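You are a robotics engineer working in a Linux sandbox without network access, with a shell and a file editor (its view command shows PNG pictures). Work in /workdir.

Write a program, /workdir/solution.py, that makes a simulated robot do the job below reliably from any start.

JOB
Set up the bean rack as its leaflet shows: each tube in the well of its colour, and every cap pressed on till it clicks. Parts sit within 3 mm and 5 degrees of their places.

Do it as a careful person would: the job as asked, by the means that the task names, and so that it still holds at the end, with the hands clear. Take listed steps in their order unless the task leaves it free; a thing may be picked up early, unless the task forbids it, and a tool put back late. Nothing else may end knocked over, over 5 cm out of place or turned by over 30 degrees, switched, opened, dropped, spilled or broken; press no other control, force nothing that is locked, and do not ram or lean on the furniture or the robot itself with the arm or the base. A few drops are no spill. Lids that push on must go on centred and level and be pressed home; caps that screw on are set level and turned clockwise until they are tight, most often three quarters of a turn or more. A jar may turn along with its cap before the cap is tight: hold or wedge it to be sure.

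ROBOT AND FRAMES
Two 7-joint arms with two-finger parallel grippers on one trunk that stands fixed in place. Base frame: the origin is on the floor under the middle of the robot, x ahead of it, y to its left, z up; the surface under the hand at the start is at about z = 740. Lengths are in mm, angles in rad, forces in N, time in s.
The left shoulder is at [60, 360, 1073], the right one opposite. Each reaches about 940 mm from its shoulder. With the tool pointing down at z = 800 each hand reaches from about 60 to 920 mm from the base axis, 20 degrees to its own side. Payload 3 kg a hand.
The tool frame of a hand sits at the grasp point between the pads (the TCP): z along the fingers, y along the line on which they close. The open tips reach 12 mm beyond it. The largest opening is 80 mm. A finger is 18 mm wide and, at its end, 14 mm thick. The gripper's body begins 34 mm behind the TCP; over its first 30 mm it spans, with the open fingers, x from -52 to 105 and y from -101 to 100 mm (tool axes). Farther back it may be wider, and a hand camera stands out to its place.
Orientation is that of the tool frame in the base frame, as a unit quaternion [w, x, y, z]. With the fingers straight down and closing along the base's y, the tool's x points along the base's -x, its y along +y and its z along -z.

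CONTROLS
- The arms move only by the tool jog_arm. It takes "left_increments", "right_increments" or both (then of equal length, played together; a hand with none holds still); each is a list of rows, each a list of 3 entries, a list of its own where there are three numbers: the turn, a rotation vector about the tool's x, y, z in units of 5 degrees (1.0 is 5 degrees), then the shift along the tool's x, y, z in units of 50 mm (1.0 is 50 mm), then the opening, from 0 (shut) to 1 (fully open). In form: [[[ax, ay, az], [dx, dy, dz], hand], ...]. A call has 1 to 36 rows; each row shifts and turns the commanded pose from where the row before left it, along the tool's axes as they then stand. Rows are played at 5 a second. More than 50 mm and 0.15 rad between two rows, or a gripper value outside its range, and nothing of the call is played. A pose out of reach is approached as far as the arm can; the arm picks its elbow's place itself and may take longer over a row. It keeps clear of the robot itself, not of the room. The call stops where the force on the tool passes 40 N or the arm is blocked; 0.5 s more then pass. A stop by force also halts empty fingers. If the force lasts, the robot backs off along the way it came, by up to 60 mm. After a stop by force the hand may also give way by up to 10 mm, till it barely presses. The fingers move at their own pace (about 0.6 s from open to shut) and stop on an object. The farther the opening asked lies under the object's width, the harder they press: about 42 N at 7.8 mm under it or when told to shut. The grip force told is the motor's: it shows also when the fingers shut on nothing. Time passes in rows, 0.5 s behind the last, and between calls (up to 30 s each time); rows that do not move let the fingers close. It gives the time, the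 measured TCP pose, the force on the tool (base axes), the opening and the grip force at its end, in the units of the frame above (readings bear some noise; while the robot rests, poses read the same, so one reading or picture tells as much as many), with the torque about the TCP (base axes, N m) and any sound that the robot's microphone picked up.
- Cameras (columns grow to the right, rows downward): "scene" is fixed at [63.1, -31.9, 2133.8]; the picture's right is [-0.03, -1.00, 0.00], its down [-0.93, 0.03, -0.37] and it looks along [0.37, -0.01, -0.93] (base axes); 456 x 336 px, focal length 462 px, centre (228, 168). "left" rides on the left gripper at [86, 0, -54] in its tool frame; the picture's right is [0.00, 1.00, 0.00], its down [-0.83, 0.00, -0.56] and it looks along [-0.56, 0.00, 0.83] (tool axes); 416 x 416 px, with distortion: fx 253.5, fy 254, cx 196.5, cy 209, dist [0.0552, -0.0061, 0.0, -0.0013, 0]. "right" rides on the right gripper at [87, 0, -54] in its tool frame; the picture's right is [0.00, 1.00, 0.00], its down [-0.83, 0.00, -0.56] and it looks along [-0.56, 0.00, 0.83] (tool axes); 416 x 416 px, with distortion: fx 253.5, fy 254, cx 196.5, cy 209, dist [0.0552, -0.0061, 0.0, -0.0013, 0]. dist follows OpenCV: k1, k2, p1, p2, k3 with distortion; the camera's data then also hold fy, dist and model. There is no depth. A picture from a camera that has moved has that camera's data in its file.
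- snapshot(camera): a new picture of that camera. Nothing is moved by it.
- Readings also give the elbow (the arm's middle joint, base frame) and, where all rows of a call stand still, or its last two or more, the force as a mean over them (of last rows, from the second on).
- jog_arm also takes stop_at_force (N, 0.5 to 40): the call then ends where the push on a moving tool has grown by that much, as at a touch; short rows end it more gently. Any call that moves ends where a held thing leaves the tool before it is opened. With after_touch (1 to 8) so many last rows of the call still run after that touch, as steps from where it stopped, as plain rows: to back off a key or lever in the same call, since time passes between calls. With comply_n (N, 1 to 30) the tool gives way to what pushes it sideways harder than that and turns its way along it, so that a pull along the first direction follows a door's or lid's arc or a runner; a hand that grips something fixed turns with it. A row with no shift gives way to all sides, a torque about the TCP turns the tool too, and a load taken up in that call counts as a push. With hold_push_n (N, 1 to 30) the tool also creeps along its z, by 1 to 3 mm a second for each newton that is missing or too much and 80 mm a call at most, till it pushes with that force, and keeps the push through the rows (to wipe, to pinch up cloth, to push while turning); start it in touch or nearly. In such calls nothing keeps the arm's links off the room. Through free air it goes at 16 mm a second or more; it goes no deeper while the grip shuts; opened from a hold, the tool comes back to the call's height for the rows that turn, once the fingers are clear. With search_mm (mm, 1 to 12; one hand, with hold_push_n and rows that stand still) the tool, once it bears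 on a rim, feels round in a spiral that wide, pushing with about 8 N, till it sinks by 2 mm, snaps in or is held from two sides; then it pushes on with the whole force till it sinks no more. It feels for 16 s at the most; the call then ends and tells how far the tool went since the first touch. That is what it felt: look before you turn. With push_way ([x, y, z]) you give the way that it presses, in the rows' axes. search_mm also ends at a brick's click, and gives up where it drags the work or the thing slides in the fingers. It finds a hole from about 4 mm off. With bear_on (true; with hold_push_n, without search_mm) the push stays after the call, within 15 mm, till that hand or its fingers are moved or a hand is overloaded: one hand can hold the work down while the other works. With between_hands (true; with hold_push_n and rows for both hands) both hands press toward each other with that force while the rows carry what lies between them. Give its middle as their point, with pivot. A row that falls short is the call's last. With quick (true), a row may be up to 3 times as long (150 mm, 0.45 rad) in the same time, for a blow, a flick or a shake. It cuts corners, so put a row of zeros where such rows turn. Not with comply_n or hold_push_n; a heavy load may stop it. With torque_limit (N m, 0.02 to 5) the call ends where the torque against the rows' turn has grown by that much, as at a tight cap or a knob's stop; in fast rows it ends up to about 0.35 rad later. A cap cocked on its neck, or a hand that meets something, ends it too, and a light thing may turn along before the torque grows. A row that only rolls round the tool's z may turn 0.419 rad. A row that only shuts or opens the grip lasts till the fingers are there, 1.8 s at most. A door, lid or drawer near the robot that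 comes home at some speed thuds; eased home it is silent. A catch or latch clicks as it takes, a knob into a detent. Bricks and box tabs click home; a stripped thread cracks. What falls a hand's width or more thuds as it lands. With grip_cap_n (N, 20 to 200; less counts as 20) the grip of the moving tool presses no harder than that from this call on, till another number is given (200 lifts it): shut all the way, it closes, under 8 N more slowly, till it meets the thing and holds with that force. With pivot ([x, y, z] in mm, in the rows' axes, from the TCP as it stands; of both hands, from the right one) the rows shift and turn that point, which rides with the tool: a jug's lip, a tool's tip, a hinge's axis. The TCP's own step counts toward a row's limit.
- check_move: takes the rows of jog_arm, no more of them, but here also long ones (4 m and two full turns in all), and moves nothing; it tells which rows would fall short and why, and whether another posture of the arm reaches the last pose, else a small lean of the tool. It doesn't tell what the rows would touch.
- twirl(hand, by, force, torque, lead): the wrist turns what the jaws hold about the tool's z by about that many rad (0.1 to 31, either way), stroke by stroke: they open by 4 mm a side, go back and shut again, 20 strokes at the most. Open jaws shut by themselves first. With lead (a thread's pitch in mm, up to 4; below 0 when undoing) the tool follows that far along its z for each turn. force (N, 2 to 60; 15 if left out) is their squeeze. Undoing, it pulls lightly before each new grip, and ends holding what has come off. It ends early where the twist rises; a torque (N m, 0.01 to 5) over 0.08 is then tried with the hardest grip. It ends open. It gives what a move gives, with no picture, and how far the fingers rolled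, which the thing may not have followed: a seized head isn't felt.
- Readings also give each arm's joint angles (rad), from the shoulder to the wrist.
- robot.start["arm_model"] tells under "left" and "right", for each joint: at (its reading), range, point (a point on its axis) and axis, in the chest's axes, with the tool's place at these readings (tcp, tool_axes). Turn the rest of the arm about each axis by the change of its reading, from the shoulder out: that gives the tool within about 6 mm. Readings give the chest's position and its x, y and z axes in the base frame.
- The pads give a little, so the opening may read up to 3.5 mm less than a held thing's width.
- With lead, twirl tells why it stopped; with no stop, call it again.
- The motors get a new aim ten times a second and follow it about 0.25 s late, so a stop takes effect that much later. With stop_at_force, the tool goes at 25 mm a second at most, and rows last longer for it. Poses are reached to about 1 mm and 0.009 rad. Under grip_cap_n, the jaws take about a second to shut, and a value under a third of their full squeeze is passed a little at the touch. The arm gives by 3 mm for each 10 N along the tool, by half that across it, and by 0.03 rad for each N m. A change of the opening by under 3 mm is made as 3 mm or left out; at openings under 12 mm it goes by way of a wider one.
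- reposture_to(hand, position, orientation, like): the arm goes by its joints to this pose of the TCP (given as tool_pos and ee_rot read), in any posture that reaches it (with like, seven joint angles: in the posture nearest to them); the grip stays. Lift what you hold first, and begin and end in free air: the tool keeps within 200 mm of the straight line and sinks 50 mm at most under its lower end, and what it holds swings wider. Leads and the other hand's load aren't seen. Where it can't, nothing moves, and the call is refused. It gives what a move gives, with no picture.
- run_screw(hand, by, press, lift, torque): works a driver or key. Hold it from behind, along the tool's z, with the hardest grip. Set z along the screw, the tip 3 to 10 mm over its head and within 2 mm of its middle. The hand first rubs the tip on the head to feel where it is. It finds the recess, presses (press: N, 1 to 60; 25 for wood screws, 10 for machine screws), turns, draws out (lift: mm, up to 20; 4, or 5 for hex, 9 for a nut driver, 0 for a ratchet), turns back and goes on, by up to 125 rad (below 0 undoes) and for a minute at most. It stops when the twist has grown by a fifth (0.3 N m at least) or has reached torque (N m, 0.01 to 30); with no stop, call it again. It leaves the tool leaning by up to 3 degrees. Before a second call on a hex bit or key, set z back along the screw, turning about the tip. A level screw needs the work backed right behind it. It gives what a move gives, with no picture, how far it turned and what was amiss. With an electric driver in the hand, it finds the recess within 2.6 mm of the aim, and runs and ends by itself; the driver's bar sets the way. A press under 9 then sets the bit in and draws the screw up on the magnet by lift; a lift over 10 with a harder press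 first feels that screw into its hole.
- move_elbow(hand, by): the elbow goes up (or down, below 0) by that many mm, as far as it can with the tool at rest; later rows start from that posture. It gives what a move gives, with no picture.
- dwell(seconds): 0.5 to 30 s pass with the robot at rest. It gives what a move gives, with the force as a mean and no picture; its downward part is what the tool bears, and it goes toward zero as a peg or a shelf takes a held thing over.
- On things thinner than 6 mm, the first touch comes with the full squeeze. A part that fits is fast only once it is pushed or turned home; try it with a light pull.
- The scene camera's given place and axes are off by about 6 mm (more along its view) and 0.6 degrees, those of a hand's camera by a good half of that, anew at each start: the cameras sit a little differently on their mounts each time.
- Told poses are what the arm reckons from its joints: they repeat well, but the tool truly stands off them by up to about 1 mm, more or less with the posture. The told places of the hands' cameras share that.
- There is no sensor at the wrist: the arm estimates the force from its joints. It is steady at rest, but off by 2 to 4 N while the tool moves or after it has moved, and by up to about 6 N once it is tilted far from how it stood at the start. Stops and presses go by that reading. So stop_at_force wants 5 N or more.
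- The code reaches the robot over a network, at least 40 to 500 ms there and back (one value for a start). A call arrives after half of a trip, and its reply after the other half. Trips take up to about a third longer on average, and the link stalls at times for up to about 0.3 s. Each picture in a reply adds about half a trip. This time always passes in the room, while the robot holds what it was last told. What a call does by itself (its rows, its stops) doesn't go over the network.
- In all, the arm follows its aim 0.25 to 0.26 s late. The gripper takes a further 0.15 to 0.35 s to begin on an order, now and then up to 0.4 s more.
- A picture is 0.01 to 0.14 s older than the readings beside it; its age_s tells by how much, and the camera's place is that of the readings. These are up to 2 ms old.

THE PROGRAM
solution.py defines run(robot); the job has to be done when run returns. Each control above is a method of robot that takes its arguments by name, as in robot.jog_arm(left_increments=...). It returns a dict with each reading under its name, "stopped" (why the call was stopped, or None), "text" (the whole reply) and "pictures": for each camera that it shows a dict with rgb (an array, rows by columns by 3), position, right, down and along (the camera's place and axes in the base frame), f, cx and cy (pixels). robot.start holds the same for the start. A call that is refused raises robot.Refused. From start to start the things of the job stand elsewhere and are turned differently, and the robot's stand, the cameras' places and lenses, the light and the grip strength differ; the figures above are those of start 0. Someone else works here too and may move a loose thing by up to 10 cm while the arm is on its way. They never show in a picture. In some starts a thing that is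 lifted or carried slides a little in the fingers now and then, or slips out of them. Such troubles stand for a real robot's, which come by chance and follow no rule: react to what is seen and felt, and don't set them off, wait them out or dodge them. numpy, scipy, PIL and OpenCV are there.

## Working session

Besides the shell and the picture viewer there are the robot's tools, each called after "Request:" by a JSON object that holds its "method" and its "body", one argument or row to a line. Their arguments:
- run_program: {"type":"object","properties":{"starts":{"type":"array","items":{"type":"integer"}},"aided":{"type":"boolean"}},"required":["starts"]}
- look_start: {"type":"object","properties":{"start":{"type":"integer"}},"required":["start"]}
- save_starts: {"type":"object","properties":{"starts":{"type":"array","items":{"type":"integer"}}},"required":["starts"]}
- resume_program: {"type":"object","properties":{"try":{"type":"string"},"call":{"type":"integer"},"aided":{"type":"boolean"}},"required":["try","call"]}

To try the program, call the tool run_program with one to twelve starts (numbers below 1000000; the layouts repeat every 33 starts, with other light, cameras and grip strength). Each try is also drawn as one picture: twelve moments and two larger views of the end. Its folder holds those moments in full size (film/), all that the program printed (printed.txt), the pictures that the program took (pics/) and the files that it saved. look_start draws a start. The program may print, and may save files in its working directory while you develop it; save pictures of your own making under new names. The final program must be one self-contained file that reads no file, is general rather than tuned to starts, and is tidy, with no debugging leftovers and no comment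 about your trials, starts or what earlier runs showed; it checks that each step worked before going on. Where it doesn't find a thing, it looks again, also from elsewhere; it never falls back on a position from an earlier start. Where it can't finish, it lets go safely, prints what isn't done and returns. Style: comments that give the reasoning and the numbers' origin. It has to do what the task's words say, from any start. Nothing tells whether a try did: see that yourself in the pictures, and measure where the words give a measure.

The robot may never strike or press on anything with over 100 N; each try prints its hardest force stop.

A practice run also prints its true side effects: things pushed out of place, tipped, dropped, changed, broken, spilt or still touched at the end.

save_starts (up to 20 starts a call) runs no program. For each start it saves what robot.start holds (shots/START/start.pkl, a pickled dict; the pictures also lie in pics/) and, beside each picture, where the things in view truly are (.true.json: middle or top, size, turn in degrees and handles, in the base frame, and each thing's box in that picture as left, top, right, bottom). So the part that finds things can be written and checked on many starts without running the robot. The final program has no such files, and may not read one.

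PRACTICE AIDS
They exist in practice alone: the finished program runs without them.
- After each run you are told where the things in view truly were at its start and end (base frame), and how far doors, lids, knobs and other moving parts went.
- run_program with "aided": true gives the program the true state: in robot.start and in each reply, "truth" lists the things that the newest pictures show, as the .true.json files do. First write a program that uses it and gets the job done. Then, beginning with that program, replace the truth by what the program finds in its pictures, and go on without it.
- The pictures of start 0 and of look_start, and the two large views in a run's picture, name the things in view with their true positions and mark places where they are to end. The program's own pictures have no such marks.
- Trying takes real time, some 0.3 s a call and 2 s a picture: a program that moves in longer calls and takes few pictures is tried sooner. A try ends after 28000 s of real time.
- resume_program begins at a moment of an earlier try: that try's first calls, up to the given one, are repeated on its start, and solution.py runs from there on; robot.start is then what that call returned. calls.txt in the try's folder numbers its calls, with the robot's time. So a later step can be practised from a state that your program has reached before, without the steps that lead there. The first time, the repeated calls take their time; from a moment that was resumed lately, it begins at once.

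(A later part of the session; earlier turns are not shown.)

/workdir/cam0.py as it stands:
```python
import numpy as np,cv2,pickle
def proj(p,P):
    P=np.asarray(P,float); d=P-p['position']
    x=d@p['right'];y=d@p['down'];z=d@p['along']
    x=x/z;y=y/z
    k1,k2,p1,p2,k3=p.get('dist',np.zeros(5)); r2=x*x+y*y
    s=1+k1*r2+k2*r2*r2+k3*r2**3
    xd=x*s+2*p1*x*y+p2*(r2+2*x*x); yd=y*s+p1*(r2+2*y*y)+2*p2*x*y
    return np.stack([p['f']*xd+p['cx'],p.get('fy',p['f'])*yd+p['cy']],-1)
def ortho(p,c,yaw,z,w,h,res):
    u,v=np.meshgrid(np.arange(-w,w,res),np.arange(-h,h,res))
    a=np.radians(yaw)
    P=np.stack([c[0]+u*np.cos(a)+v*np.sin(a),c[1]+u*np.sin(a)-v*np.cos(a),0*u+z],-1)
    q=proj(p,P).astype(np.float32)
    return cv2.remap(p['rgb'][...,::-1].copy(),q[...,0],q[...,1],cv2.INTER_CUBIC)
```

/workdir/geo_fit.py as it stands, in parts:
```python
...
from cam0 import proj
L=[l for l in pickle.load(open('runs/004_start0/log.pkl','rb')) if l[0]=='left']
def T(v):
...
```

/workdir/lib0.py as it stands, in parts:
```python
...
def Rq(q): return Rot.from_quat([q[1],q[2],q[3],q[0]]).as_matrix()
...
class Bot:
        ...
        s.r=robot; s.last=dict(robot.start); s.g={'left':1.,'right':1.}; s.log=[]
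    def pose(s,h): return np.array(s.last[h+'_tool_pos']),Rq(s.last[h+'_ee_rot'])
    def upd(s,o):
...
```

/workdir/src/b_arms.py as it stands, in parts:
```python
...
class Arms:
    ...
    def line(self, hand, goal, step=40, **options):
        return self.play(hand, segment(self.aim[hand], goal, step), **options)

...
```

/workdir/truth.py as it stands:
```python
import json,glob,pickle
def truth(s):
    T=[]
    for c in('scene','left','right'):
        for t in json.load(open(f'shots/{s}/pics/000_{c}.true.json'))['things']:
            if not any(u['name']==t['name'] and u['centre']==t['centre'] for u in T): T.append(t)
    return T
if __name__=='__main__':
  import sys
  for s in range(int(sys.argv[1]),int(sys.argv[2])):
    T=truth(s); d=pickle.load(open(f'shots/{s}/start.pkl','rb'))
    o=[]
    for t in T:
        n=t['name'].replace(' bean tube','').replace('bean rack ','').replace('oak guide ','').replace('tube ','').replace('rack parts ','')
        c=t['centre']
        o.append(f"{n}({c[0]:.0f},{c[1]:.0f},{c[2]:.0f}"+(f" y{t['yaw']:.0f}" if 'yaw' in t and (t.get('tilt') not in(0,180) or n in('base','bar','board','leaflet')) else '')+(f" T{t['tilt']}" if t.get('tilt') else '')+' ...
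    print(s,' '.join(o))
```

Request:
{"method": "run_program", "body": {
  "starts": [34,35,36,38,41,42,45,46,48,49,53,59],
  "aided": true
}}

```text
start 34: the program ran to its end; ended at 42 s after 30 calls; force stops 0; side effects: none; picture: runs/007_start34/film.png
truly, at the start (base frame, mm): bean rack base middle [699.0, 9.0, 788.0], turned 115.0 degrees; oak guide bar middle [565.0, 0.0, 770.0], turned -90.0 degrees; red bean tube middle [479.0, 132.0, 788.0], turned -117.0 degrees; yellow bean tube middle [750.0, 194.0, 803.0], turned 38.0 degrees; green bean tube middle [522.0, 219.0, 804.0], turned 42.0 degrees; blue bean tube middle [755.0, 279.0, 803.0], turned 107.0 degrees; purple bean tube middle [441.0, -36.0, 755.0], turned -56.0 degrees; tube cap middle [698.0, -184.0, 765.0], turned -46.0 degrees; tube cap middle [685.0, -255.0, 765.0], turned 90.0 degrees; tube cap middle [497.0, -197.0, 758.0], turned -82.0 degrees; tube cap middle [603.0, -277.0, 765.0], turned -104.0 degrees; tube cap middle [543.0, -263.0, 765.0], turned -172.0 degrees; rack parts board middle [640.0, 0.0, 752.0], turned -90.0 degrees; bean rack leaflet middle [914.0, -242.0, 873.0], turned -90.0 degrees; red napkin middle [603.0, -479.0, 748.0], its own corners [[572.0, -352.0, 741.0], [641.0, -534.0, 754.0], [619.0, -432.0, 755.0], [730.0, -485.0, 749.0]], 36% lying open
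truly, at the end (base frame, mm): bean rack base middle [699.0, 9.0, 788.0], turned 115.0 degrees; oak guide bar middle [565.0, 0.0, 770.0], turned -90.0 degrees; red bean tube middle [479.0, 132.0, 788.0], turned -117.0 degrees; yellow bean tube middle [750.0, 194.0, 803.0], turned 38.0 degrees; green bean tube middle [522.0, 219.0, 804.0], turned 42.0 degrees; blue bean tube middle [755.0, 279.0, 803.0], turned 107.0 degrees; purple bean tube middle [441.0, -36.0, 755.0], turned -56.0 degrees; tube cap middle [698.0, -184.0, 765.0], turned -46.0 degrees; tube cap middle [685.0, -255.0, 765.0], turned 90.0 degrees; tube cap middle [497.0, -197.0, 758.0], turned -82.0 degrees; tube cap middle [603.0, -277.0, 765.0], turned -104.0 degrees; tube cap middle [543.0, -263.0, 765.0], turned -172.0 degrees; rack parts board middle [640.0, 0.0, 752.0], turned -90.0 degrees; bean rack leaflet middle [914.0, -242.0, 873.0], turned -90.0 degrees; red napkin middle [603.0, -479.0, 748.0], its own corners [[572.0, -352.0, 741.0], [641.0, -534.0, 754.0], [619.0, -432.0, 755.0], [730.0, -485.0, 749.0]], 36% lying open

start 35: the program ran to its end; ended at 47 s after 30 calls; force stops 0; side effects: none; picture: runs/007_start35/film.png
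truly, at the start (base frame, mm): bean rack base middle [752.0, 4.0, 787.0], turned 177.0 degrees; oak guide bar middle [565.0, 0.0, 770.0], turned -90.0 degrees; red bean tube middle [465.0, 199.0, 788.0], turned -147.0 degrees; yellow bean tube middle [827.0, 81.0, 755.0], turned -98.0 degrees; green bean tube middle [489.0, 257.0, 788.0], turned 125.0 degrees; blue bean tube middle [751.0, 250.0, 803.0], turned -151.0 degrees; purple bean tube middle [698.0, 122.0, 803.0], turned 18.0 degrees; tube cap middle [664.0, -279.0, 765.0], turned 111.0 degrees; tube cap middle [532.0, -266.0, 765.0], turned 78.0 degrees; tube cap middle [497.0, -23.0, 758.0], turned 82.0 degrees; tube cap middle [586.0, -186.0, 765.0], turned 77.0 degrees; tube cap middle [660.0, -81.0, 765.0], turned -105.0 degrees; red napkin middle [603.0, -479.0, 748.0], its own corners [[572.0, -352.0, 741.0], [641.0, -534.0, 754.0], [619.0, -432.0, 755.0], [730.0, -485.0, 749.0]], 36% lying open; rack parts board middle [640.0, 0.0, 752.0], turned -90.0 degrees; bean rack leaflet middle [892.0, -294.0, 873.0], turned -89.0 degrees
truly, at the end (base frame, mm): bean rack base middle [752.0, 4.0, 787.0], turned 177.0 degrees; oak guide bar middle [565.0, 0.0, 770.0], turned -90.0 degrees; red bean tube middle [465.0, 199.0, 788.0], turned -147.0 degrees; yellow bean tube middle [827.0, 81.0, 755.0], turned -98.0 degrees; green bean tube middle [489.0, 257.0, 788.0], turned 125.0 degrees; blue bean tube middle [751.0, 250.0, 803.0], turned -151.0 degrees; purple bean tube middle [698.0, 122.0, 803.0], turned 18.0 degrees; tube cap middle [664.0, -279.0, 765.0], turned 111.0 degrees; tube cap middle [532.0, -266.0, 765.0], turned 78.0 degrees; tube cap middle [497.0, -23.0, 758.0], turned 82.0 degrees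; tube cap middle [586.0, -186.0, 765.0], turned 77.0 degrees; tube cap middle [660.0, -81.0, 765.0], turned -105.0 degrees; rack parts board middle [640.0, 0.0, 752.0], turned -90.0 degrees; bean rack leaflet middle [892.0, -294.0, 873.0], turned -89.0 degrees; red napkin middle [603.0, -479.0, 748.0], its own corners [[572.0, -352.0, 741.0], [641.0, -534.0, 754.0], [619.0, -432.0, 755.0], [730.0, -485.0, 749.0]], 36% lying open

start 36: the program ran to its end; ended at 48 s after 30 calls; force stops 0; side effects: none; picture: runs/007_start36/film.png
truly, at the start (base frame, mm): bean rack base middle [778.0, 148.0, 788.0], turned -81.0 degrees; oak guide bar middle [615.0, 100.0, 770.0], turned -90.0 degrees; red bean tube middle [661.0, 294.0, 804.0], turned 90.0 degrees; yellow bean tube middle [672.0, 102.0, 804.0], turned -35.0 degrees; green bean tube middle [523.0, 237.0, 788.0], turned -150.0 degrees; blue bean tube middle [800.0, 358.0, 803.0], turned -147.0 degrees; purple bean tube middle [699.0, 453.0, 755.0], turned 180.0 degrees; tube cap middle [743.0, -146.0, 765.0], turned 97.0 degrees; tube cap middle [582.0, -155.0, 765.0], turned -27.0 degrees; tube cap middle [496.0, 18.0, 749.0], turned 92.0 degrees; tube cap middle [660.0, -115.0, 765.0], turned -61.0 degrees; tube cap middle [593.0, -82.0, 765.0], turned 110.0 degrees; rack parts board middle [690.0, 100.0, 752.0], turned -90.0 degrees
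truly, at the end (base frame, mm): bean rack base middle [778.0, 148.0, 788.0], turned -81.0 degrees; oak guide bar middle [615.0, 100.0, 770.0], turned -90.0 degrees; red bean tube middle [661.0, 294.0, 804.0], turned 90.0 degrees; yellow bean tube middle [672.0, 102.0, 804.0], turned -35.0 degrees; green bean tube middle [523.0, 237.0, 788.0], turned -150.0 degrees; blue bean tube middle [800.0, 358.0, 803.0], turned -147.0 degrees; purple bean tube middle [699.0, 453.0, 755.0], turned 180.0 degrees; tube cap middle [743.0, -146.0, 765.0], turned 97.0 degrees; tube cap middle [582.0, -155.0, 765.0], turned -27.0 degrees; tube cap middle [496.0, 18.0, 749.0], turned 92.0 degrees; tube cap middle [660.0, -115.0, 765.0], turned -61.0 degrees; tube cap middle [593.0, -82.0, 765.0], turned 110.0 degrees; bean rack leaflet middle [960.0, -170.0, 873.0], turned -90.0 degrees; red napkin middle [653.0, -379.0, 748.0], its own corners [[622.0, -252.0, 741.0], [691.0, -434.0, 754.0], [669.0, -332.0, 755.0], [780.0, -385.0, 749.0]], 36% lying open; rack parts board middle [690.0, 100.0, 752.0], turned -90.0 degrees

start 38: the program ran to its end; ended at 42 s after 30 calls; force stops 0; side effects: none; picture: runs/007_start38/film.png
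truly, at the start (base frame, mm): bean rack base middle [784.0, 27.0, 785.0], turned 0.0 degrees; oak guide bar middle [567.0, -53.0, 770.0], turned -88.0 degrees; red bean tube middle [445.0, 97.0, 755.0], turned 94.0 degrees; yellow bean tube middle [681.0, 142.0, 803.0], turned -111.0 degrees; green bean tube middle [548.0, 229.0, 804.0], turned 55.0 degrees; blue bean tube middle [636.0, 208.0, 803.0], turned 39.0 degrees; purple bean tube middle [640.0, -121.0, 804.0], turned -30.0 degrees; tube cap middle [688.0, -391.0, 749.0], turned 174.0 degrees; tube cap middle [723.0, -178.0, 765.0], turned -163.0 degrees; tube cap middle [711.0, -60.0, 765.0], turned -119.0 degrees; tube cap middle [551.0, -310.0, 765.0], turned -177.0 degrees; tube cap middle [456.0, -253.0, 749.0], turned -77.0 degrees; rack parts board middle [642.0, -50.0, 752.0], turned -88.0 degrees
truly, at the end (base frame, mm): bean rack base middle [784.0, 27.0, 785.0], turned 0.0 degrees; oak guide bar middle [567.0, -53.0, 770.0], turned -88.0 degrees; red bean tube middle [445.0, 97.0, 755.0], turned 94.0 degrees; yellow bean tube middle [681.0, 142.0, 803.0], turned -111.0 degrees; green bean tube middle [548.0, 229.0, 804.0], turned 55.0 degrees; blue bean tube middle [636.0, 208.0, 803.0], turned 39.0 degrees; purple bean tube middle [640.0, -121.0, 804.0], turned -30.0 degrees; tube cap middle [688.0, -391.0, 749.0], turned 174.0 degrees; tube cap middle [723.0, -178.0, 765.0], turned -163.0 degrees; tube cap middle [711.0, -60.0, 765.0], turned -119.0 degrees; tube cap middle [551.0, -310.0, 765.0], turned -177.0 degrees; tube cap middle [456.0, -253.0, 749.0], turned -77.0 degrees; rack parts board middle [642.0, -50.0, 752.0], turned -88.0 degrees; bean rack leaflet middle [903.0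, -333.0, 873.0], turned -89.0 degrees

start 41: the program ran to its end; ended at 42 s after 30 calls; force stops 0; side effects: none; picture: runs/007_start41/film.png
truly, at the start (base frame, mm): bean rack base middle [775.0, -12.0, 786.0], turned 9.0 degrees; oak guide bar middle [565.0, -64.0, 770.0], turned -89.0 degrees; red bean tube middle [564.0, 158.0, 804.0], turned 151.0 degrees; yellow bean tube middle [673.0, 117.0, 803.0], turned 88.0 degrees; green bean tube middle [547.0, 266.0, 788.0], turned -166.0 degrees; blue bean tube middle [722.0, 80.0, 803.0], turned -169.0 degrees; purple bean tube middle [752.0, 195.0, 803.0], turned -71.0 degrees; tube cap middle [553.0, -354.0, 765.0], turned -145.0 degrees; tube cap middle [691.0, -316.0, 765.0], turned 91.0 degrees; tube cap middle [735.0, -176.0, 765.0], turned 129.0 degrees; tube cap middle [618.0, -352.0, 765.0], turned -154.0 degrees; tube cap middle [659.0, -209.0, 765.0], turned -72.0 degrees; rack parts board middle [640.0, -63.0, 752.0], turned -89.0 degrees
truly, at the end (base frame, mm): bean rack base middle [775.0, -12.0, 786.0], turned 9.0 degrees; oak guide bar middle [565.0, -64.0, 770.0], turned -89.0 degrees; red bean tube middle [564.0, 158.0, 804.0], turned 151.0 degrees; yellow bean tube middle [673.0, 117.0, 803.0], turned 88.0 degrees; green bean tube middle [547.0, 266.0, 788.0], turned -166.0 degrees; blue bean tube middle [722.0, 80.0, 803.0], turned -169.0 degrees; purple bean tube middle [752.0, 195.0, 803.0], turned -71.0 degrees; tube cap middle [553.0, -354.0, 765.0], turned -145.0 degrees; tube cap middle [691.0, -316.0, 765.0], turned 91.0 degrees; tube cap middle [735.0, -176.0, 765.0], turned 129.0 degrees; tube cap middle [618.0, -352.0, 765.0], turned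 -154.0 degrees; tube cap middle [659.0, -209.0, 765.0], turned -72.0 degrees; rack parts board middle [640.0, -63.0, 752.0], turned -89.0 degrees; bean rack leaflet middle [913.0, -333.0, 873.0], turned -91.0 degrees

start 42: the program ran to its end; ended at 43 s after 30 calls; force stops 0; side effects: none; picture: runs/007_start42/film.png
truly, at the start (base frame, mm): bean rack base middle [699.0, 50.0, 788.0], turned -90.0 degrees; oak guide bar middle [565.0, 50.0, 770.0], turned -90.0 degrees; red bean tube middle [592.0, 402.0, 755.0], turned 180.0 degrees; yellow bean tube middle [835.0, 281.0, 755.0], turned -89.0 degrees; green bean tube middle [520.0, 269.0, 804.0], turned 173.0 degrees; blue bean tube middle [700.0, 286.0, 803.0], turned 88.0 degrees; purple bean tube middle [628.0, 204.0, 804.0], turned -4.0 degrees; tube cap middle [529.0, -254.0, 757.0], turned 132.0 degrees; tube cap middle [729.0, -221.0, 765.0], turned -29.0 degrees; tube cap middle [663.0, -188.0, 765.0], turned 84.0 degrees; tube cap middle [632.0, -252.0, 758.0], turned 140.0 degrees; tube cap middle [547.0, -147.0, 765.0], turned 57.0 degrees; rack parts board middle [640.0, 50.0, 752.0], turned -90.0 degrees
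truly, at the end (base frame, mm): bean rack base middle [699.0, 50.0, 788.0], turned -90.0 degrees; oak guide bar middle [565.0, 50.0, 770.0], turned -90.0 degrees; red bean tube middle [592.0, 402.0, 755.0], turned 180.0 degrees; yellow bean tube middle [835.0, 281.0, 755.0], turned -89.0 degrees; green bean tube middle [520.0, 269.0, 804.0], turned 173.0 degrees; blue bean tube middle [700.0, 286.0, 803.0], turned 88.0 degrees; purple bean tube middle [628.0, 204.0, 804.0], turned -4.0 degrees; tube cap middle [529.0, -254.0, 757.0], turned 132.0 degrees; tube cap middle [729.0, -221.0, 765.0], turned -29.0 degrees; tube cap middle [663.0, -188.0, 765.0], turned 84.0 degrees; tube cap middle [632.0, -252.0, 758.0], turned 140.0 degrees; tube cap middle [547.0, -147.0, 765.0], turned 57.0 degrees; bean rack leaflet middle [904.0, -239.0, 873.0], turned -92.0 degrees; rack parts board middle [640.0, 50.0, 752.0], turned -90.0 degrees; red napkin middle [603.0, -429.0, 748.0], its own corners [[572.0, -302.0, 741.0], [641.0, -484.0, 754.0], [619.0, -382.0, 755.0], [730.0, -435.0, 749.0]], 36% lying open

start 45: the program ran to its end; ended at 46 s after 30 calls; force stops 0; side effects: none; picture: runs/007_start45/film.png
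truly, at the start (base frame, mm): bean rack base middle [799.0, 50.0, 788.0], turned -90.0 degrees; oak guide bar middle [665.0, 50.0, 770.0], turned -90.0 degrees; red bean tube middle [562.0, 165.0, 788.0], turned 116.0 degrees; yellow bean tube middle [668.0, 409.0, 755.0], turned 177.0 degrees; green bean tube middle [630.0, 364.0, 788.0], turned 129.0 degrees; blue bean tube middle [854.0, 270.0, 803.0], turned 50.0 degrees; purple bean tube middle [861.0, 403.0, 755.0], turned -5.0 degrees; tube cap middle [800.0, -161.0, 765.0], turned 56.0 degrees; tube cap middle [598.0, -8.0, 758.0], turned 159.0 degrees; tube cap middle [725.0, -116.0, 765.0], turned -177.0 degrees; tube cap middle [763.0, -288.0, 749.0], turned 150.0 degrees; tube cap middle [656.0, -256.0, 757.0], turned -64.0 degrees; rack parts board middle [740.0, 50.0, 752.0], turned -90.0 degrees; bean rack leaflet middle [1004.0, -225.0, 873.0], turned -87.0 degrees; red napkin middle [703.0, -429.0, 748.0], its own corners [[672.0, -302.0, 741.0], [741.0, -484.0, 754.0], [719.0, -382.0, 755.0], [830.0, -435.0, 749.0]], 36% lying open
truly, at the end (base frame, mm): bean rack base middle [799.0, 50.0, 788.0], turned -90.0 degrees; oak guide bar middle [665.0, 50.0, 770.0], turned -90.0 degrees; red bean tube middle [562.0, 165.0, 788.0], turned 116.0 degrees; yellow bean tube middle [668.0, 409.0, 755.0], turned 177.0 degrees; green bean tube middle [630.0, 364.0, 788.0], turned 129.0 degrees; blue bean tube middle [854.0, 270.0, 803.0], turned 50.0 degrees; purple bean tube middle [861.0, 403.0, 755.0], turned -5.0 degrees; tube cap middle [800.0, -161.0, 765.0], turned 56.0 degrees; tube cap middle [598.0, -8.0, 758.0], turned 159.0 degrees; tube cap middle [725.0, -116.0, 765.0], turned -177.0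 degrees; tube cap middle [763.0, -288.0, 749.0], turned 150.0 degrees; tube cap middle [656.0, -256.0, 757.0], turned -64.0 degrees; rack parts board middle [740.0, 50.0, 752.0], turned -90.0 degrees; red napkin middle [703.0, -429.0, 748.0], its own corners [[672.0, -302.0, 741.0], [741.0, -484.0, 754.0], [719.0, -382.0, 755.0], [830.0, -435.0, 749.0]], 36% lying open; bean rack leaflet middle [1004.0, -225.0, 873.0], turned -87.0 degrees

start 46: the program ran to its end; ended at 47 s after 30 calls; force stops 0; side effects: none; picture: runs/007_start46/film.png
truly, at the start (base frame, mm): bean rack base middle [772.0, 20.0, 787.0], turned -6.0 degrees; oak guide bar middle [571.0, -47.0, 770.0], turned -90.0 degrees; red bean tube middle [567.0, 210.0, 804.0], turned -168.0 degrees; yellow bean tube middle [688.0, -79.0, 803.0], turned -44.0 degrees; green bean tube middle [473.0, 63.0, 788.0], turned 131.0 degrees; blue bean tube middle [831.0, 277.0, 755.0], turned 125.0 degrees; purple bean tube middle [678.0, 239.0, 803.0], turned -115.0 degrees; tube cap middle [525.0, -318.0, 765.0], turned -95.0 degrees; tube cap middle [736.0, -333.0, 765.0], turned 79.0 degrees; tube cap middle [503.0, -155.0, 758.0], turned -119.0 degrees; tube cap middle [711.0, -273.0, 765.0], turned -3.0 degrees; tube cap middle [581.0, -256.0, 765.0], turned 52.0 degrees; rack parts board middle [646.0, -48.0, 752.0], turned -90.0 degrees; bean rack leaflet middle [917.0, -353.0, 873.0], turned -90.0 degrees
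truly, at the end (base frame, mm): bean rack base middle [772.0, 20.0, 787.0], turned -6.0 degrees; oak guide bar middle [571.0, -47.0, 770.0], turned -90.0 degrees; red bean tube middle [567.0, 210.0, 804.0], turned -168.0 degrees; yellow bean tube middle [688.0, -79.0, 803.0], turned -44.0 degrees; green bean tube middle [473.0, 63.0, 788.0], turned 131.0 degrees; blue bean tube middle [831.0, 277.0, 755.0], turned 125.0 degrees; purple bean tube middle [678.0, 239.0, 803.0], turned -115.0 degrees; tube cap middle [525.0, -318.0, 765.0], turned -95.0 degrees; tube cap middle [736.0, -333.0, 765.0], turned 79.0 degrees; tube cap middle [503.0, -155.0, 758.0], turned -119.0 degrees; tube cap middle [711.0, -273.0, 765.0], turned -3.0 degrees; tube cap middle [581.0, -256.0, 765.0], turned 52.0 degrees; rack parts board middle [646.0, -48.0, 752.0], turned -90.0 degrees; bean rack leaflet middle [917.0, -353.0, 873.0], turned -90.0 degrees

start 48: the program ran to its end; ended at 48 s after 30 calls; force stops 0; side effects: none; picture: runs/007_start48/film.png
truly, at the start (base frame, mm): bean rack base middle [758.0, 173.0, 788.0], turned -89.0 degrees; oak guide bar middle [565.0, 100.0, 770.0], turned -90.0 degrees; red bean tube middle [443.0, 169.0, 755.0], turned 91.0 degrees; yellow bean tube middle [726.0, 450.0, 755.0], turned 5.0 degrees; green bean tube middle [621.0, 253.0, 804.0], turned -6.0 degrees; blue bean tube middle [626.0, 125.0, 804.0], turned -152.0 degrees; purple bean tube middle [434.0, 105.0, 755.0], turned -91.0 degrees; tube cap middle [506.0, -189.0, 757.0], turned 89.0 degrees; tube cap middle [678.0, -125.0, 765.0], turned 3.0 degrees; tube cap middle [465.0, -33.0, 749.0], turned -78.0 degrees; tube cap middle [561.0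, -170.0, 765.0], turned 31.0 degrees; tube cap middle [616.0, -83.0, 765.0], turned -101.0 degrees; rack parts board middle [640.0, 100.0, 752.0], turned -90.0 degrees
truly, at the end (base frame, mm): bean rack base middle [758.0, 173.0, 788.0], turned -89.0 degrees; oak guide bar middle [565.0, 100.0, 770.0], turned -90.0 degrees; red bean tube middle [443.0, 169.0, 755.0], turned 91.0 degrees; yellow bean tube middle [726.0, 450.0, 755.0], turned 5.0 degrees; green bean tube middle [621.0, 253.0, 804.0], turned -6.0 degrees; blue bean tube middle [626.0, 125.0, 804.0], turned -152.0 degrees; purple bean tube middle [434.0, 105.0, 755.0], turned -91.0 degrees; tube cap middle [506.0, -189.0, 757.0], turned 89.0 degrees; tube cap middle [678.0, -125.0, 765.0], turned 3.0 degrees; tube cap middle [465.0, -33.0, 749.0], turned -78.0 degrees; tube cap middle [561.0, -170.0, 765.0], turned 31.0 degrees; tube cap middle [616.0, -83.0, 765.0], turned -101.0 degrees; bean rack leaflet middle [910.0, -170.0, 873.0], turned -90.0 degrees; rack parts board middle [640.0, 100.0, 752.0], turned -90.0 degrees; red napkin middle [603.0, -379.0, 748.0], its own corners [[572.0, -252.0, 741.0], [641.0, -434.0, 754.0], [619.0, -332.0, 755.0], [730.0, -385.0, 749.0]], 36% lying open

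start 49: the program ran to its end; ended at 40 s after 30 calls; force stops 0; side effects: none; picture: runs/007_start49/film.png
truly, at the start (base frame, mm): bean rack base middle [735.0, 0.0, 788.0], turned 93.0 degrees; oak guide bar middle [565.0, -50.0, 770.0], turned -90.0 degrees; red bean tube middle [541.0, 268.0, 788.0], turned 148.0 degrees; yellow bean tube middle [441.0, -32.0, 755.0], turned -92.0 degrees; green bean tube middle [477.0, 62.0, 788.0], turned 64.0 degrees; blue bean tube middle [629.0, 48.0, 804.0], turned -103.0 degrees; purple bean tube middle [832.0, 216.0, 755.0], turned -84.0 degrees; tube cap middle [497.0, -102.0, 758.0], turned -68.0 degrees; tube cap middle [517.0, -345.0, 758.0], turned 58.0 degrees; tube cap middle [623.0, -240.0, 765.0], turned 60.0 degrees; tube cap middle [711.0, -309.0, 765.0], turned 89.0 degrees; tube cap middle [527.0, -241.0, 765.0], turned -91.0 degrees; bean rack leaflet middle [909.0, -275.0, 873.0], turned -92.0 degrees; red napkin middle [603.0, -529.0, 748.0], its own corners [[572.0, -402.0, 741.0], [641.0, -584.0, 754.0], [619.0, -482.0, 755.0], [730.0, -535.0, 749.0]], 36% lying open; rack parts board middle [640.0, -50.0, 752.0], turned -90.0 degrees
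truly, at the end (base frame, mm): bean rack base middle [735.0, 0.0, 788.0], turned 93.0 degrees; oak guide bar middle [565.0, -50.0, 770.0], turned -90.0 degrees; red bean tube middle [541.0, 268.0, 788.0], turned 148.0 degrees; yellow bean tube middle [441.0, -32.0, 755.0], turned -92.0 degrees; green bean tube middle [477.0, 62.0, 788.0], turned 64.0 degrees; blue bean tube middle [629.0, 48.0, 804.0], turned -103.0 degrees; purple bean tube middle [832.0, 216.0, 755.0], turned -84.0 degrees; tube cap middle [497.0, -102.0, 758.0], turned -68.0 degrees; tube cap middle [517.0, -345.0, 758.0], turned 58.0 degrees; tube cap middle [623.0, -240.0, 765.0], turned 60.0 degrees; tube cap middle [711.0, -309.0, 765.0], turned 89.0 degrees; tube cap middle [527.0, -241.0, 765.0], turned -91.0 degrees; rack parts board middle [640.0, -50.0, 752.0], turned -90.0 degrees; bean rack leaflet middle [909.0, -275.0, 873.0], turned -92.0 degrees

start 53: the program ran to its end; ended at 40 s after 30 calls; force stops 0; side effects: none; picture: runs/007_start53/film.png
truly, at the start (base frame, mm): bean rack base middle [718.0, 50.0, 788.0], turned -86.0 degrees; oak guide bar middle [565.0, 0.0, 770.0], turned -90.0 degrees; red bean tube middle [521.0, 350.0, 755.0], turned 1.0 degrees; yellow bean tube middle [752.0, 224.0, 803.0], turned 83.0 degrees; green bean tube middle [430.0, 171.0, 755.0], turned -87.0 degrees; blue bean tube middle [836.0, 285.0, 755.0], turned -89.0 degrees; purple bean tube middle [673.0, 353.0, 755.0], turned 178.0 degrees; tube cap middle [690.0, -262.0, 765.0], turned -93.0 degrees; tube cap middle [629.0, -179.0, 765.0], turned -162.0 degrees; tube cap middle [578.0, -348.0, 750.0], turned -143.0 degrees; tube cap middle [621.0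, -43.0, 765.0], turned -91.0 degrees; tube cap middle [458.0, -269.0, 749.0], turned 92.0 degrees; rack parts board middle [640.0, 0.0, 752.0], turned -90.0 degrees; bean rack leaflet middle [895.0, -241.0, 873.0], turned -89.0 degrees; red napkin middle [603.0, -479.0, 748.0], its own corners [[572.0, -353.0, 740.0], [641.0, -534.0, 754.0], [619.0, -432.0, 755.0], [730.0, -485.0, 749.0]], 36% lying open
truly, at the end (base frame, mm): bean rack base middle [718.0, 50.0, 788.0], turned -86.0 degrees; oak guide bar middle [565.0, 0.0, 770.0], turned -90.0 degrees; red bean tube middle [521.0, 350.0, 755.0], turned 1.0 degrees; yellow bean tube middle [752.0, 224.0, 803.0], turned 83.0 degrees; green bean tube middle [430.0, 171.0, 755.0], turned -87.0 degrees; blue bean tube middle [836.0, 285.0, 755.0], turned -89.0 degrees; purple bean tube middle [673.0, 353.0, 755.0], turned 178.0 degrees; tube cap middle [690.0, -262.0, 765.0], turned -93.0 degrees; tube cap middle [629.0, -179.0, 765.0], turned -162.0 degrees; tube cap middle [578.0, -348.0, 750.0], turned -143.0 degrees; tube cap middle [621.0, -43.0, 765.0], turned -91.0 degrees; tube cap middle [458.0, -269.0, 749.0], turned 92.0 degrees; rack parts board middle [640.0, 0.0, 752.0], turned -90.0 degrees; bean rack leaflet middle [895.0, -241.0, 873.0], turned -89.0 degrees; red napkin middle [603.0, -479.0, 748.0], its own corners [[572.0, -353.0, 740.0], [641.0, -534.0, 754.0], [619.0, -432.0, 755.0], [730.0, -485.0, 749.0]], 36% lying open

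start 59: the program ran to its end; ended at 50 s after 30 calls; force stops 0; side effects: none; picture: runs/007_start59/film.png
truly, at the start (base frame, mm): bean rack base middle [699.0, 50.0, 788.0], turned -90.0 degrees; oak guide bar middle [565.0, 50.0, 770.0], turned -90.0 degrees; red bean tube middle [616.0, 241.0, 804.0], turned -55.0 degrees; yellow bean tube middle [734.0, 271.0, 803.0], turned 142.0 degrees; green bean tube middle [516.0, 389.0, 755.0], turned -169.0 degrees; blue bean tube middle [751.0, 330.0, 803.0], turned 117.0 degrees; purple bean tube middle [687.0, 410.0, 755.0], turned -13.0 degrees; tube cap middle [703.0, -286.0, 749.0], turned 124.0 degrees; tube cap middle [626.0, -301.0, 749.0], turned 134.0 degrees; tube cap middle [783.0, 117.0, 758.0], turned -3.0 degrees; tube cap middle [542.0, -220.0, 765.0], turned 154.0 degrees; tube cap middle [663.0, -145.0, 765.0], turned 71.0 degrees; rack parts board middle [640.0, 50.0, 752.0], turned -90.0 degrees; red napkin middle [603.0, -429.0, 748.0], its own corners [[572.0, -302.0, 741.0], [641.0, -484.0, 754.0], [619.0, -382.0, 755.0], [730.0, -435.0, 749.0]], 36% lying open; bean rack leaflet middle [909.0, -214.0, 873.0], turned -88.0 degrees
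truly, at the end (base frame, mm): bean rack base middle [699.0, 50.0, 788.0], turned -90.0 degrees; oak guide bar middle [565.0, 50.0, 770.0], turned -90.0 degrees; red bean tube middle [616.0, 241.0, 804.0], turned -55.0 degrees; yellow bean tube middle [734.0, 271.0, 803.0], turned 142.0 degrees; green bean tube middle [516.0, 389.0, 755.0], turned -169.0 degrees; blue bean tube middle [751.0, 330.0, 803.0], turned 117.0 degrees; purple bean tube middle [687.0, 410.0, 755.0], turned -13.0 degrees; tube cap middle [703.0, -286.0, 749.0], turned 124.0 degrees; tube cap middle [626.0, -301.0, 749.0], turned 134.0 degrees; tube cap middle [783.0, 117.0, 758.0], turned -3.0 degrees; tube cap middle [542.0, -220.0, 765.0], turned 154.0 degrees; tube cap middle [663.0, -145.0, 765.0], turned 71.0 degrees; bean rack leaflet middle [909.0, -214.0, 873.0], turned -88.0 degrees; rack parts board middle [640.0, 50.0, 752.0], turned -90.0 degrees; red napkin middle [603.0, -429.0, 748.0], its own corners [[572.0, -302.0, 741.0], [641.0, -484.0, 754.0], [619.0, -382.0, 755.0], [730.0, -435.0, 749.0]], 36% lying open
```

```bash
cd /workdir; ls runs
```

```text
002_start1
004_start0
005_start7
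006_start5
007_start34
007_start35
007_start36
007_start38
007_start41
007_start42
007_start45
007_start46
007_start48
007_start49
007_start53
007_start59
```

```bash
cd /workdir; cat > devlib.py <<'E'
import sys,glob,pickle,json,re,time
src=''.join(open(f).read() for f in sorted(glob.glob('/workdir/src/*.py')))
open('/workdir/core.py','w').write(src)
from core import *
import core
np.set_printoptions(suppress=True,precision=1,linewidth=200)
from truth import truth as _truth
def truth(s):
    s%=33;T=_truth(s)
    if s<7: T+= [t for t in _truth(s+33) if not any(u['name']==t['name'] for u in T)]
    return T
def load(d):
    D=pickle.load(open(d+'/log.pkl','rb'));return D
def surveys(): return [(int(d.split('start')[1]),d) for d in sorted(glob.glob('runs/007_*'))]
E
cat > t.py <<'E'
from devlib import *
from cam0 import proj
import matplotlib
E
python3 -c "import matplotlib" ; cat > t.py <<'E'
from devlib import *
from cam0 import proj
S={}
for s,d in surveys():
    T=truth(s)
    for l in load(d)['log']:
        p=l['picture'];im=cv2.GaussianBlur(p['rgb'].astype(np.float32),(0,0),1);hsv=cv2.cvtColor(im/255,cv2.COLOR_RGB2HSV)
        for t in T:
            n=t['name'].split()[0] if 'bean tube' in t['name'] else t['name']
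            c=np.array(t['centre']);pts=[]
            if 'bean tube' in t['name']: pts=[c+[0,0,4 if t['tilt']==0 else 0]]
            if n=='tube cap': pts=[c+[0,0,8]];n+=' up' if t['tilt']<90 else ' down'
            if n=='oak guide bar': pts=[c+[0,y,5] for y in(-75,-25,25,75)]
            if n=='rack parts board':
                for q,nn in(([-190,0,-12],'table'),([0,480,-12],'table'),([-200,250,-12],'table'),([-20,-160,4],'board'),([-20,160,4],'board')):
                    P=c+q
                    if (P-p['position'])@p['along']>50:
                        u,v=proj(p,P).astype(int)
                        if 0<u<415 and 0<v<280: S.setdefault(nn,[]).append(hsv[v,u])
            if n=='red napkin': pts=[c+[30,60,10]]
            for P in pts:
                if (P-p['position'])@p['along']>50:
                    u,v=proj(p,P).astype(int)
                    if 0<u<415 and 0<v<280: S.setdefault(n,[]).append(hsv[v,u])
W=np.zeros((600,1500,3),np.uint8)
for n,v in S.items():
    v=np.array(v);v[:,0]=np.where(v[:,0]>330,v[:,0]-360,v[:,0]);q=[2,10,50,90,98]
    print(f'{n:14s}',len(v),np.percentile(v[:,0],q),np.percentile(v[:,1]*100,q).round(),np.percentile(v[:,2]*255,q).round())
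    col={'red':(0,0,255),'yellow':(0,255,255),'green':(0,255,0),'blue':(255,80,0),'purple':(255,0,255),'table':(0,100,160),'oak guide bar':(0,160,255),'board':(128,128,0),'red napkin':(120,120,255),'tube cap up':(255,255,255)}.get(n,(150,150,150))
    for h,sat,_ in v: cv2.circle(W,(int((h+30)*4),int(590-sat*580)),2,col,-1)
cv2.imwrite('v/a.png',W)
E
python3 t.py
```

```text
oak guide bar  362 [26.9 28.8 31.  34.1 35.3] [38. 42. 48. 54. 56.] [103. 115. 149. 196. 229.]
red            67 [ 1.5  3.6  6.4 36.8 51.7] [ 8. 13. 66. 77. 80.] [ 48.  57. 102. 195. 238.]
green          56 [ 15.3  24.9  98.5 117.9 119.6] [11. 15. 40. 55. 57.] [ 44.  47.  73. 129. 153.]
table          151 [18.1 26.8 30.6 34.4 36.3] [23. 33. 39. 46. 50.] [ 75.  87. 152. 205. 241.]
board          192 [ 15.1  34.3  72.3 212.6 276.7] [ 2.  3.  6. 14. 33.] [ 57.  67.  93. 138. 181.]
yellow         55 [27.  29.2 40.1 42.1 44.3] [21. 28. 87. 92. 93.] [ 57.  69. 109. 150. 209.]
blue           51 [ -9.6  22.4 219.3 244.  311.8] [ 6. 11. 33. 66. 68.] [ 29.  47.  77. 121. 141.]
purple         56 [ 13.6  37.6 277.7 292.2 319. ] [11. 18. 49. 55. 57.] [ 36.  59.  86. 142. 217.]
tube cap up    317 [23.6 26.2 32.7 43.9 58. ] [ 7.  9. 15. 23. 26.] [142. 158. 189. 239. 255.]
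red napkin     25 [1.6 2.  3.5 4.5 5.7] [54. 57. 63. 68. 69.] [ 99. 116. 141. 167. 230.]
tube cap down  44 [27.8 29.1 31.9 43.6 46.1] [10. 12. 19. 26. 31.] [ 70.  84. 115. 183. 211.]Traceback (most recent call last):
  File "<string>", line 1, in <module>
    import matplotlib
ModuleNotFoundError: No module named 'matplotlib'
```

View /workdir/v/a.png

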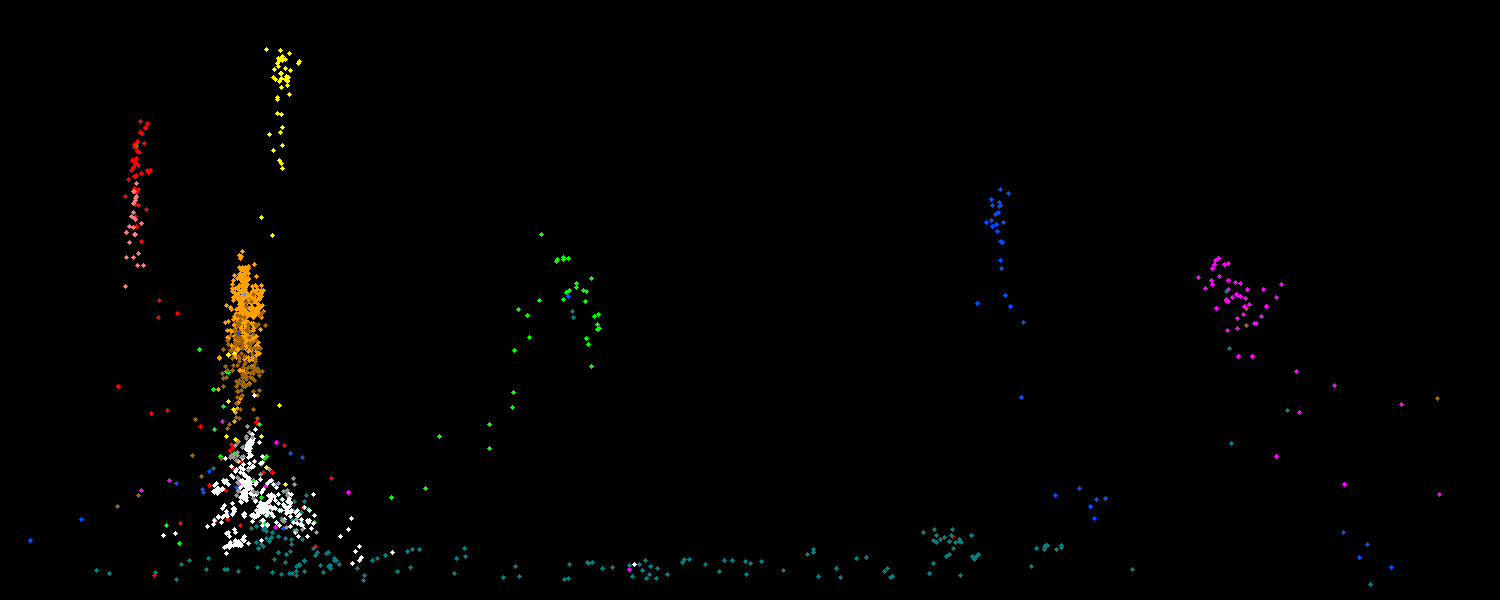

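```bash
cd /workdir; cat > t2.py <<'E'
exec(open('geo_fit.py').read().split('L=[')[0])
from lib0 import Rq
C,B,A=pickle.load(open('geo.pkl','rb'))
def cut(c,o,u,v,w,h,res):
    a,b=np.meshgrid(np.arange(-w,w,res),np.arange(-h,h,res))
    P=np.array(o)+a[...,None]*np.array(u)-b[...,None]*np.array(v)
    q=proj(c,P).astype(np.float32);im=cv2.remap(c['rgb'][...,::-1].copy(),q[...,0],q[...,1],cv2.INTER_CUBIC)
    im=(255*(im/255.)**.6).astype(np.uint8)
    for x in range(-w//10*10,w,10): cv2.line(im,(int((x+w)/res),0),(int((x+w)/res),(10 if x%50 else 30) if x else 600),(0,255,255),1)
    for y in range(-h//10*10,h,10): cv2.line(im,(0,int((h-y)/res)),((10 if y%50 else 30) if y else 1200,int((h-y)/res)),(0,255,255),1)
    return im
L=pickle.load(open('runs/004_start0/log.pkl','rb'));st=L[1][2];R=Rq(st['left_ee_rot']);p=np.array(st['left_tool_pos'])
a=cut(C[1],p+R@[9,0,-10],R[:,1],R[:,2],80,35,.125)
L=pickle.load(open('runs/005_start7/log.pkl','rb'))
ims=[]
for k,h in((3,'right'),(4,'left')):
    st=L[k][2];R=Rq(st[h+'_ee_rot']);p=np.array(st[h+'_tool_pos'])
    ims.append(cut(L[k][1],p+R@[0,0,-50],R[:,0],R[:,2],120,80,.375))
cv2.imwrite('v/a.png',np.vstack([a,np.hstack(ims)]))
E
python3 t2.py
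```

```text
(no output)
```

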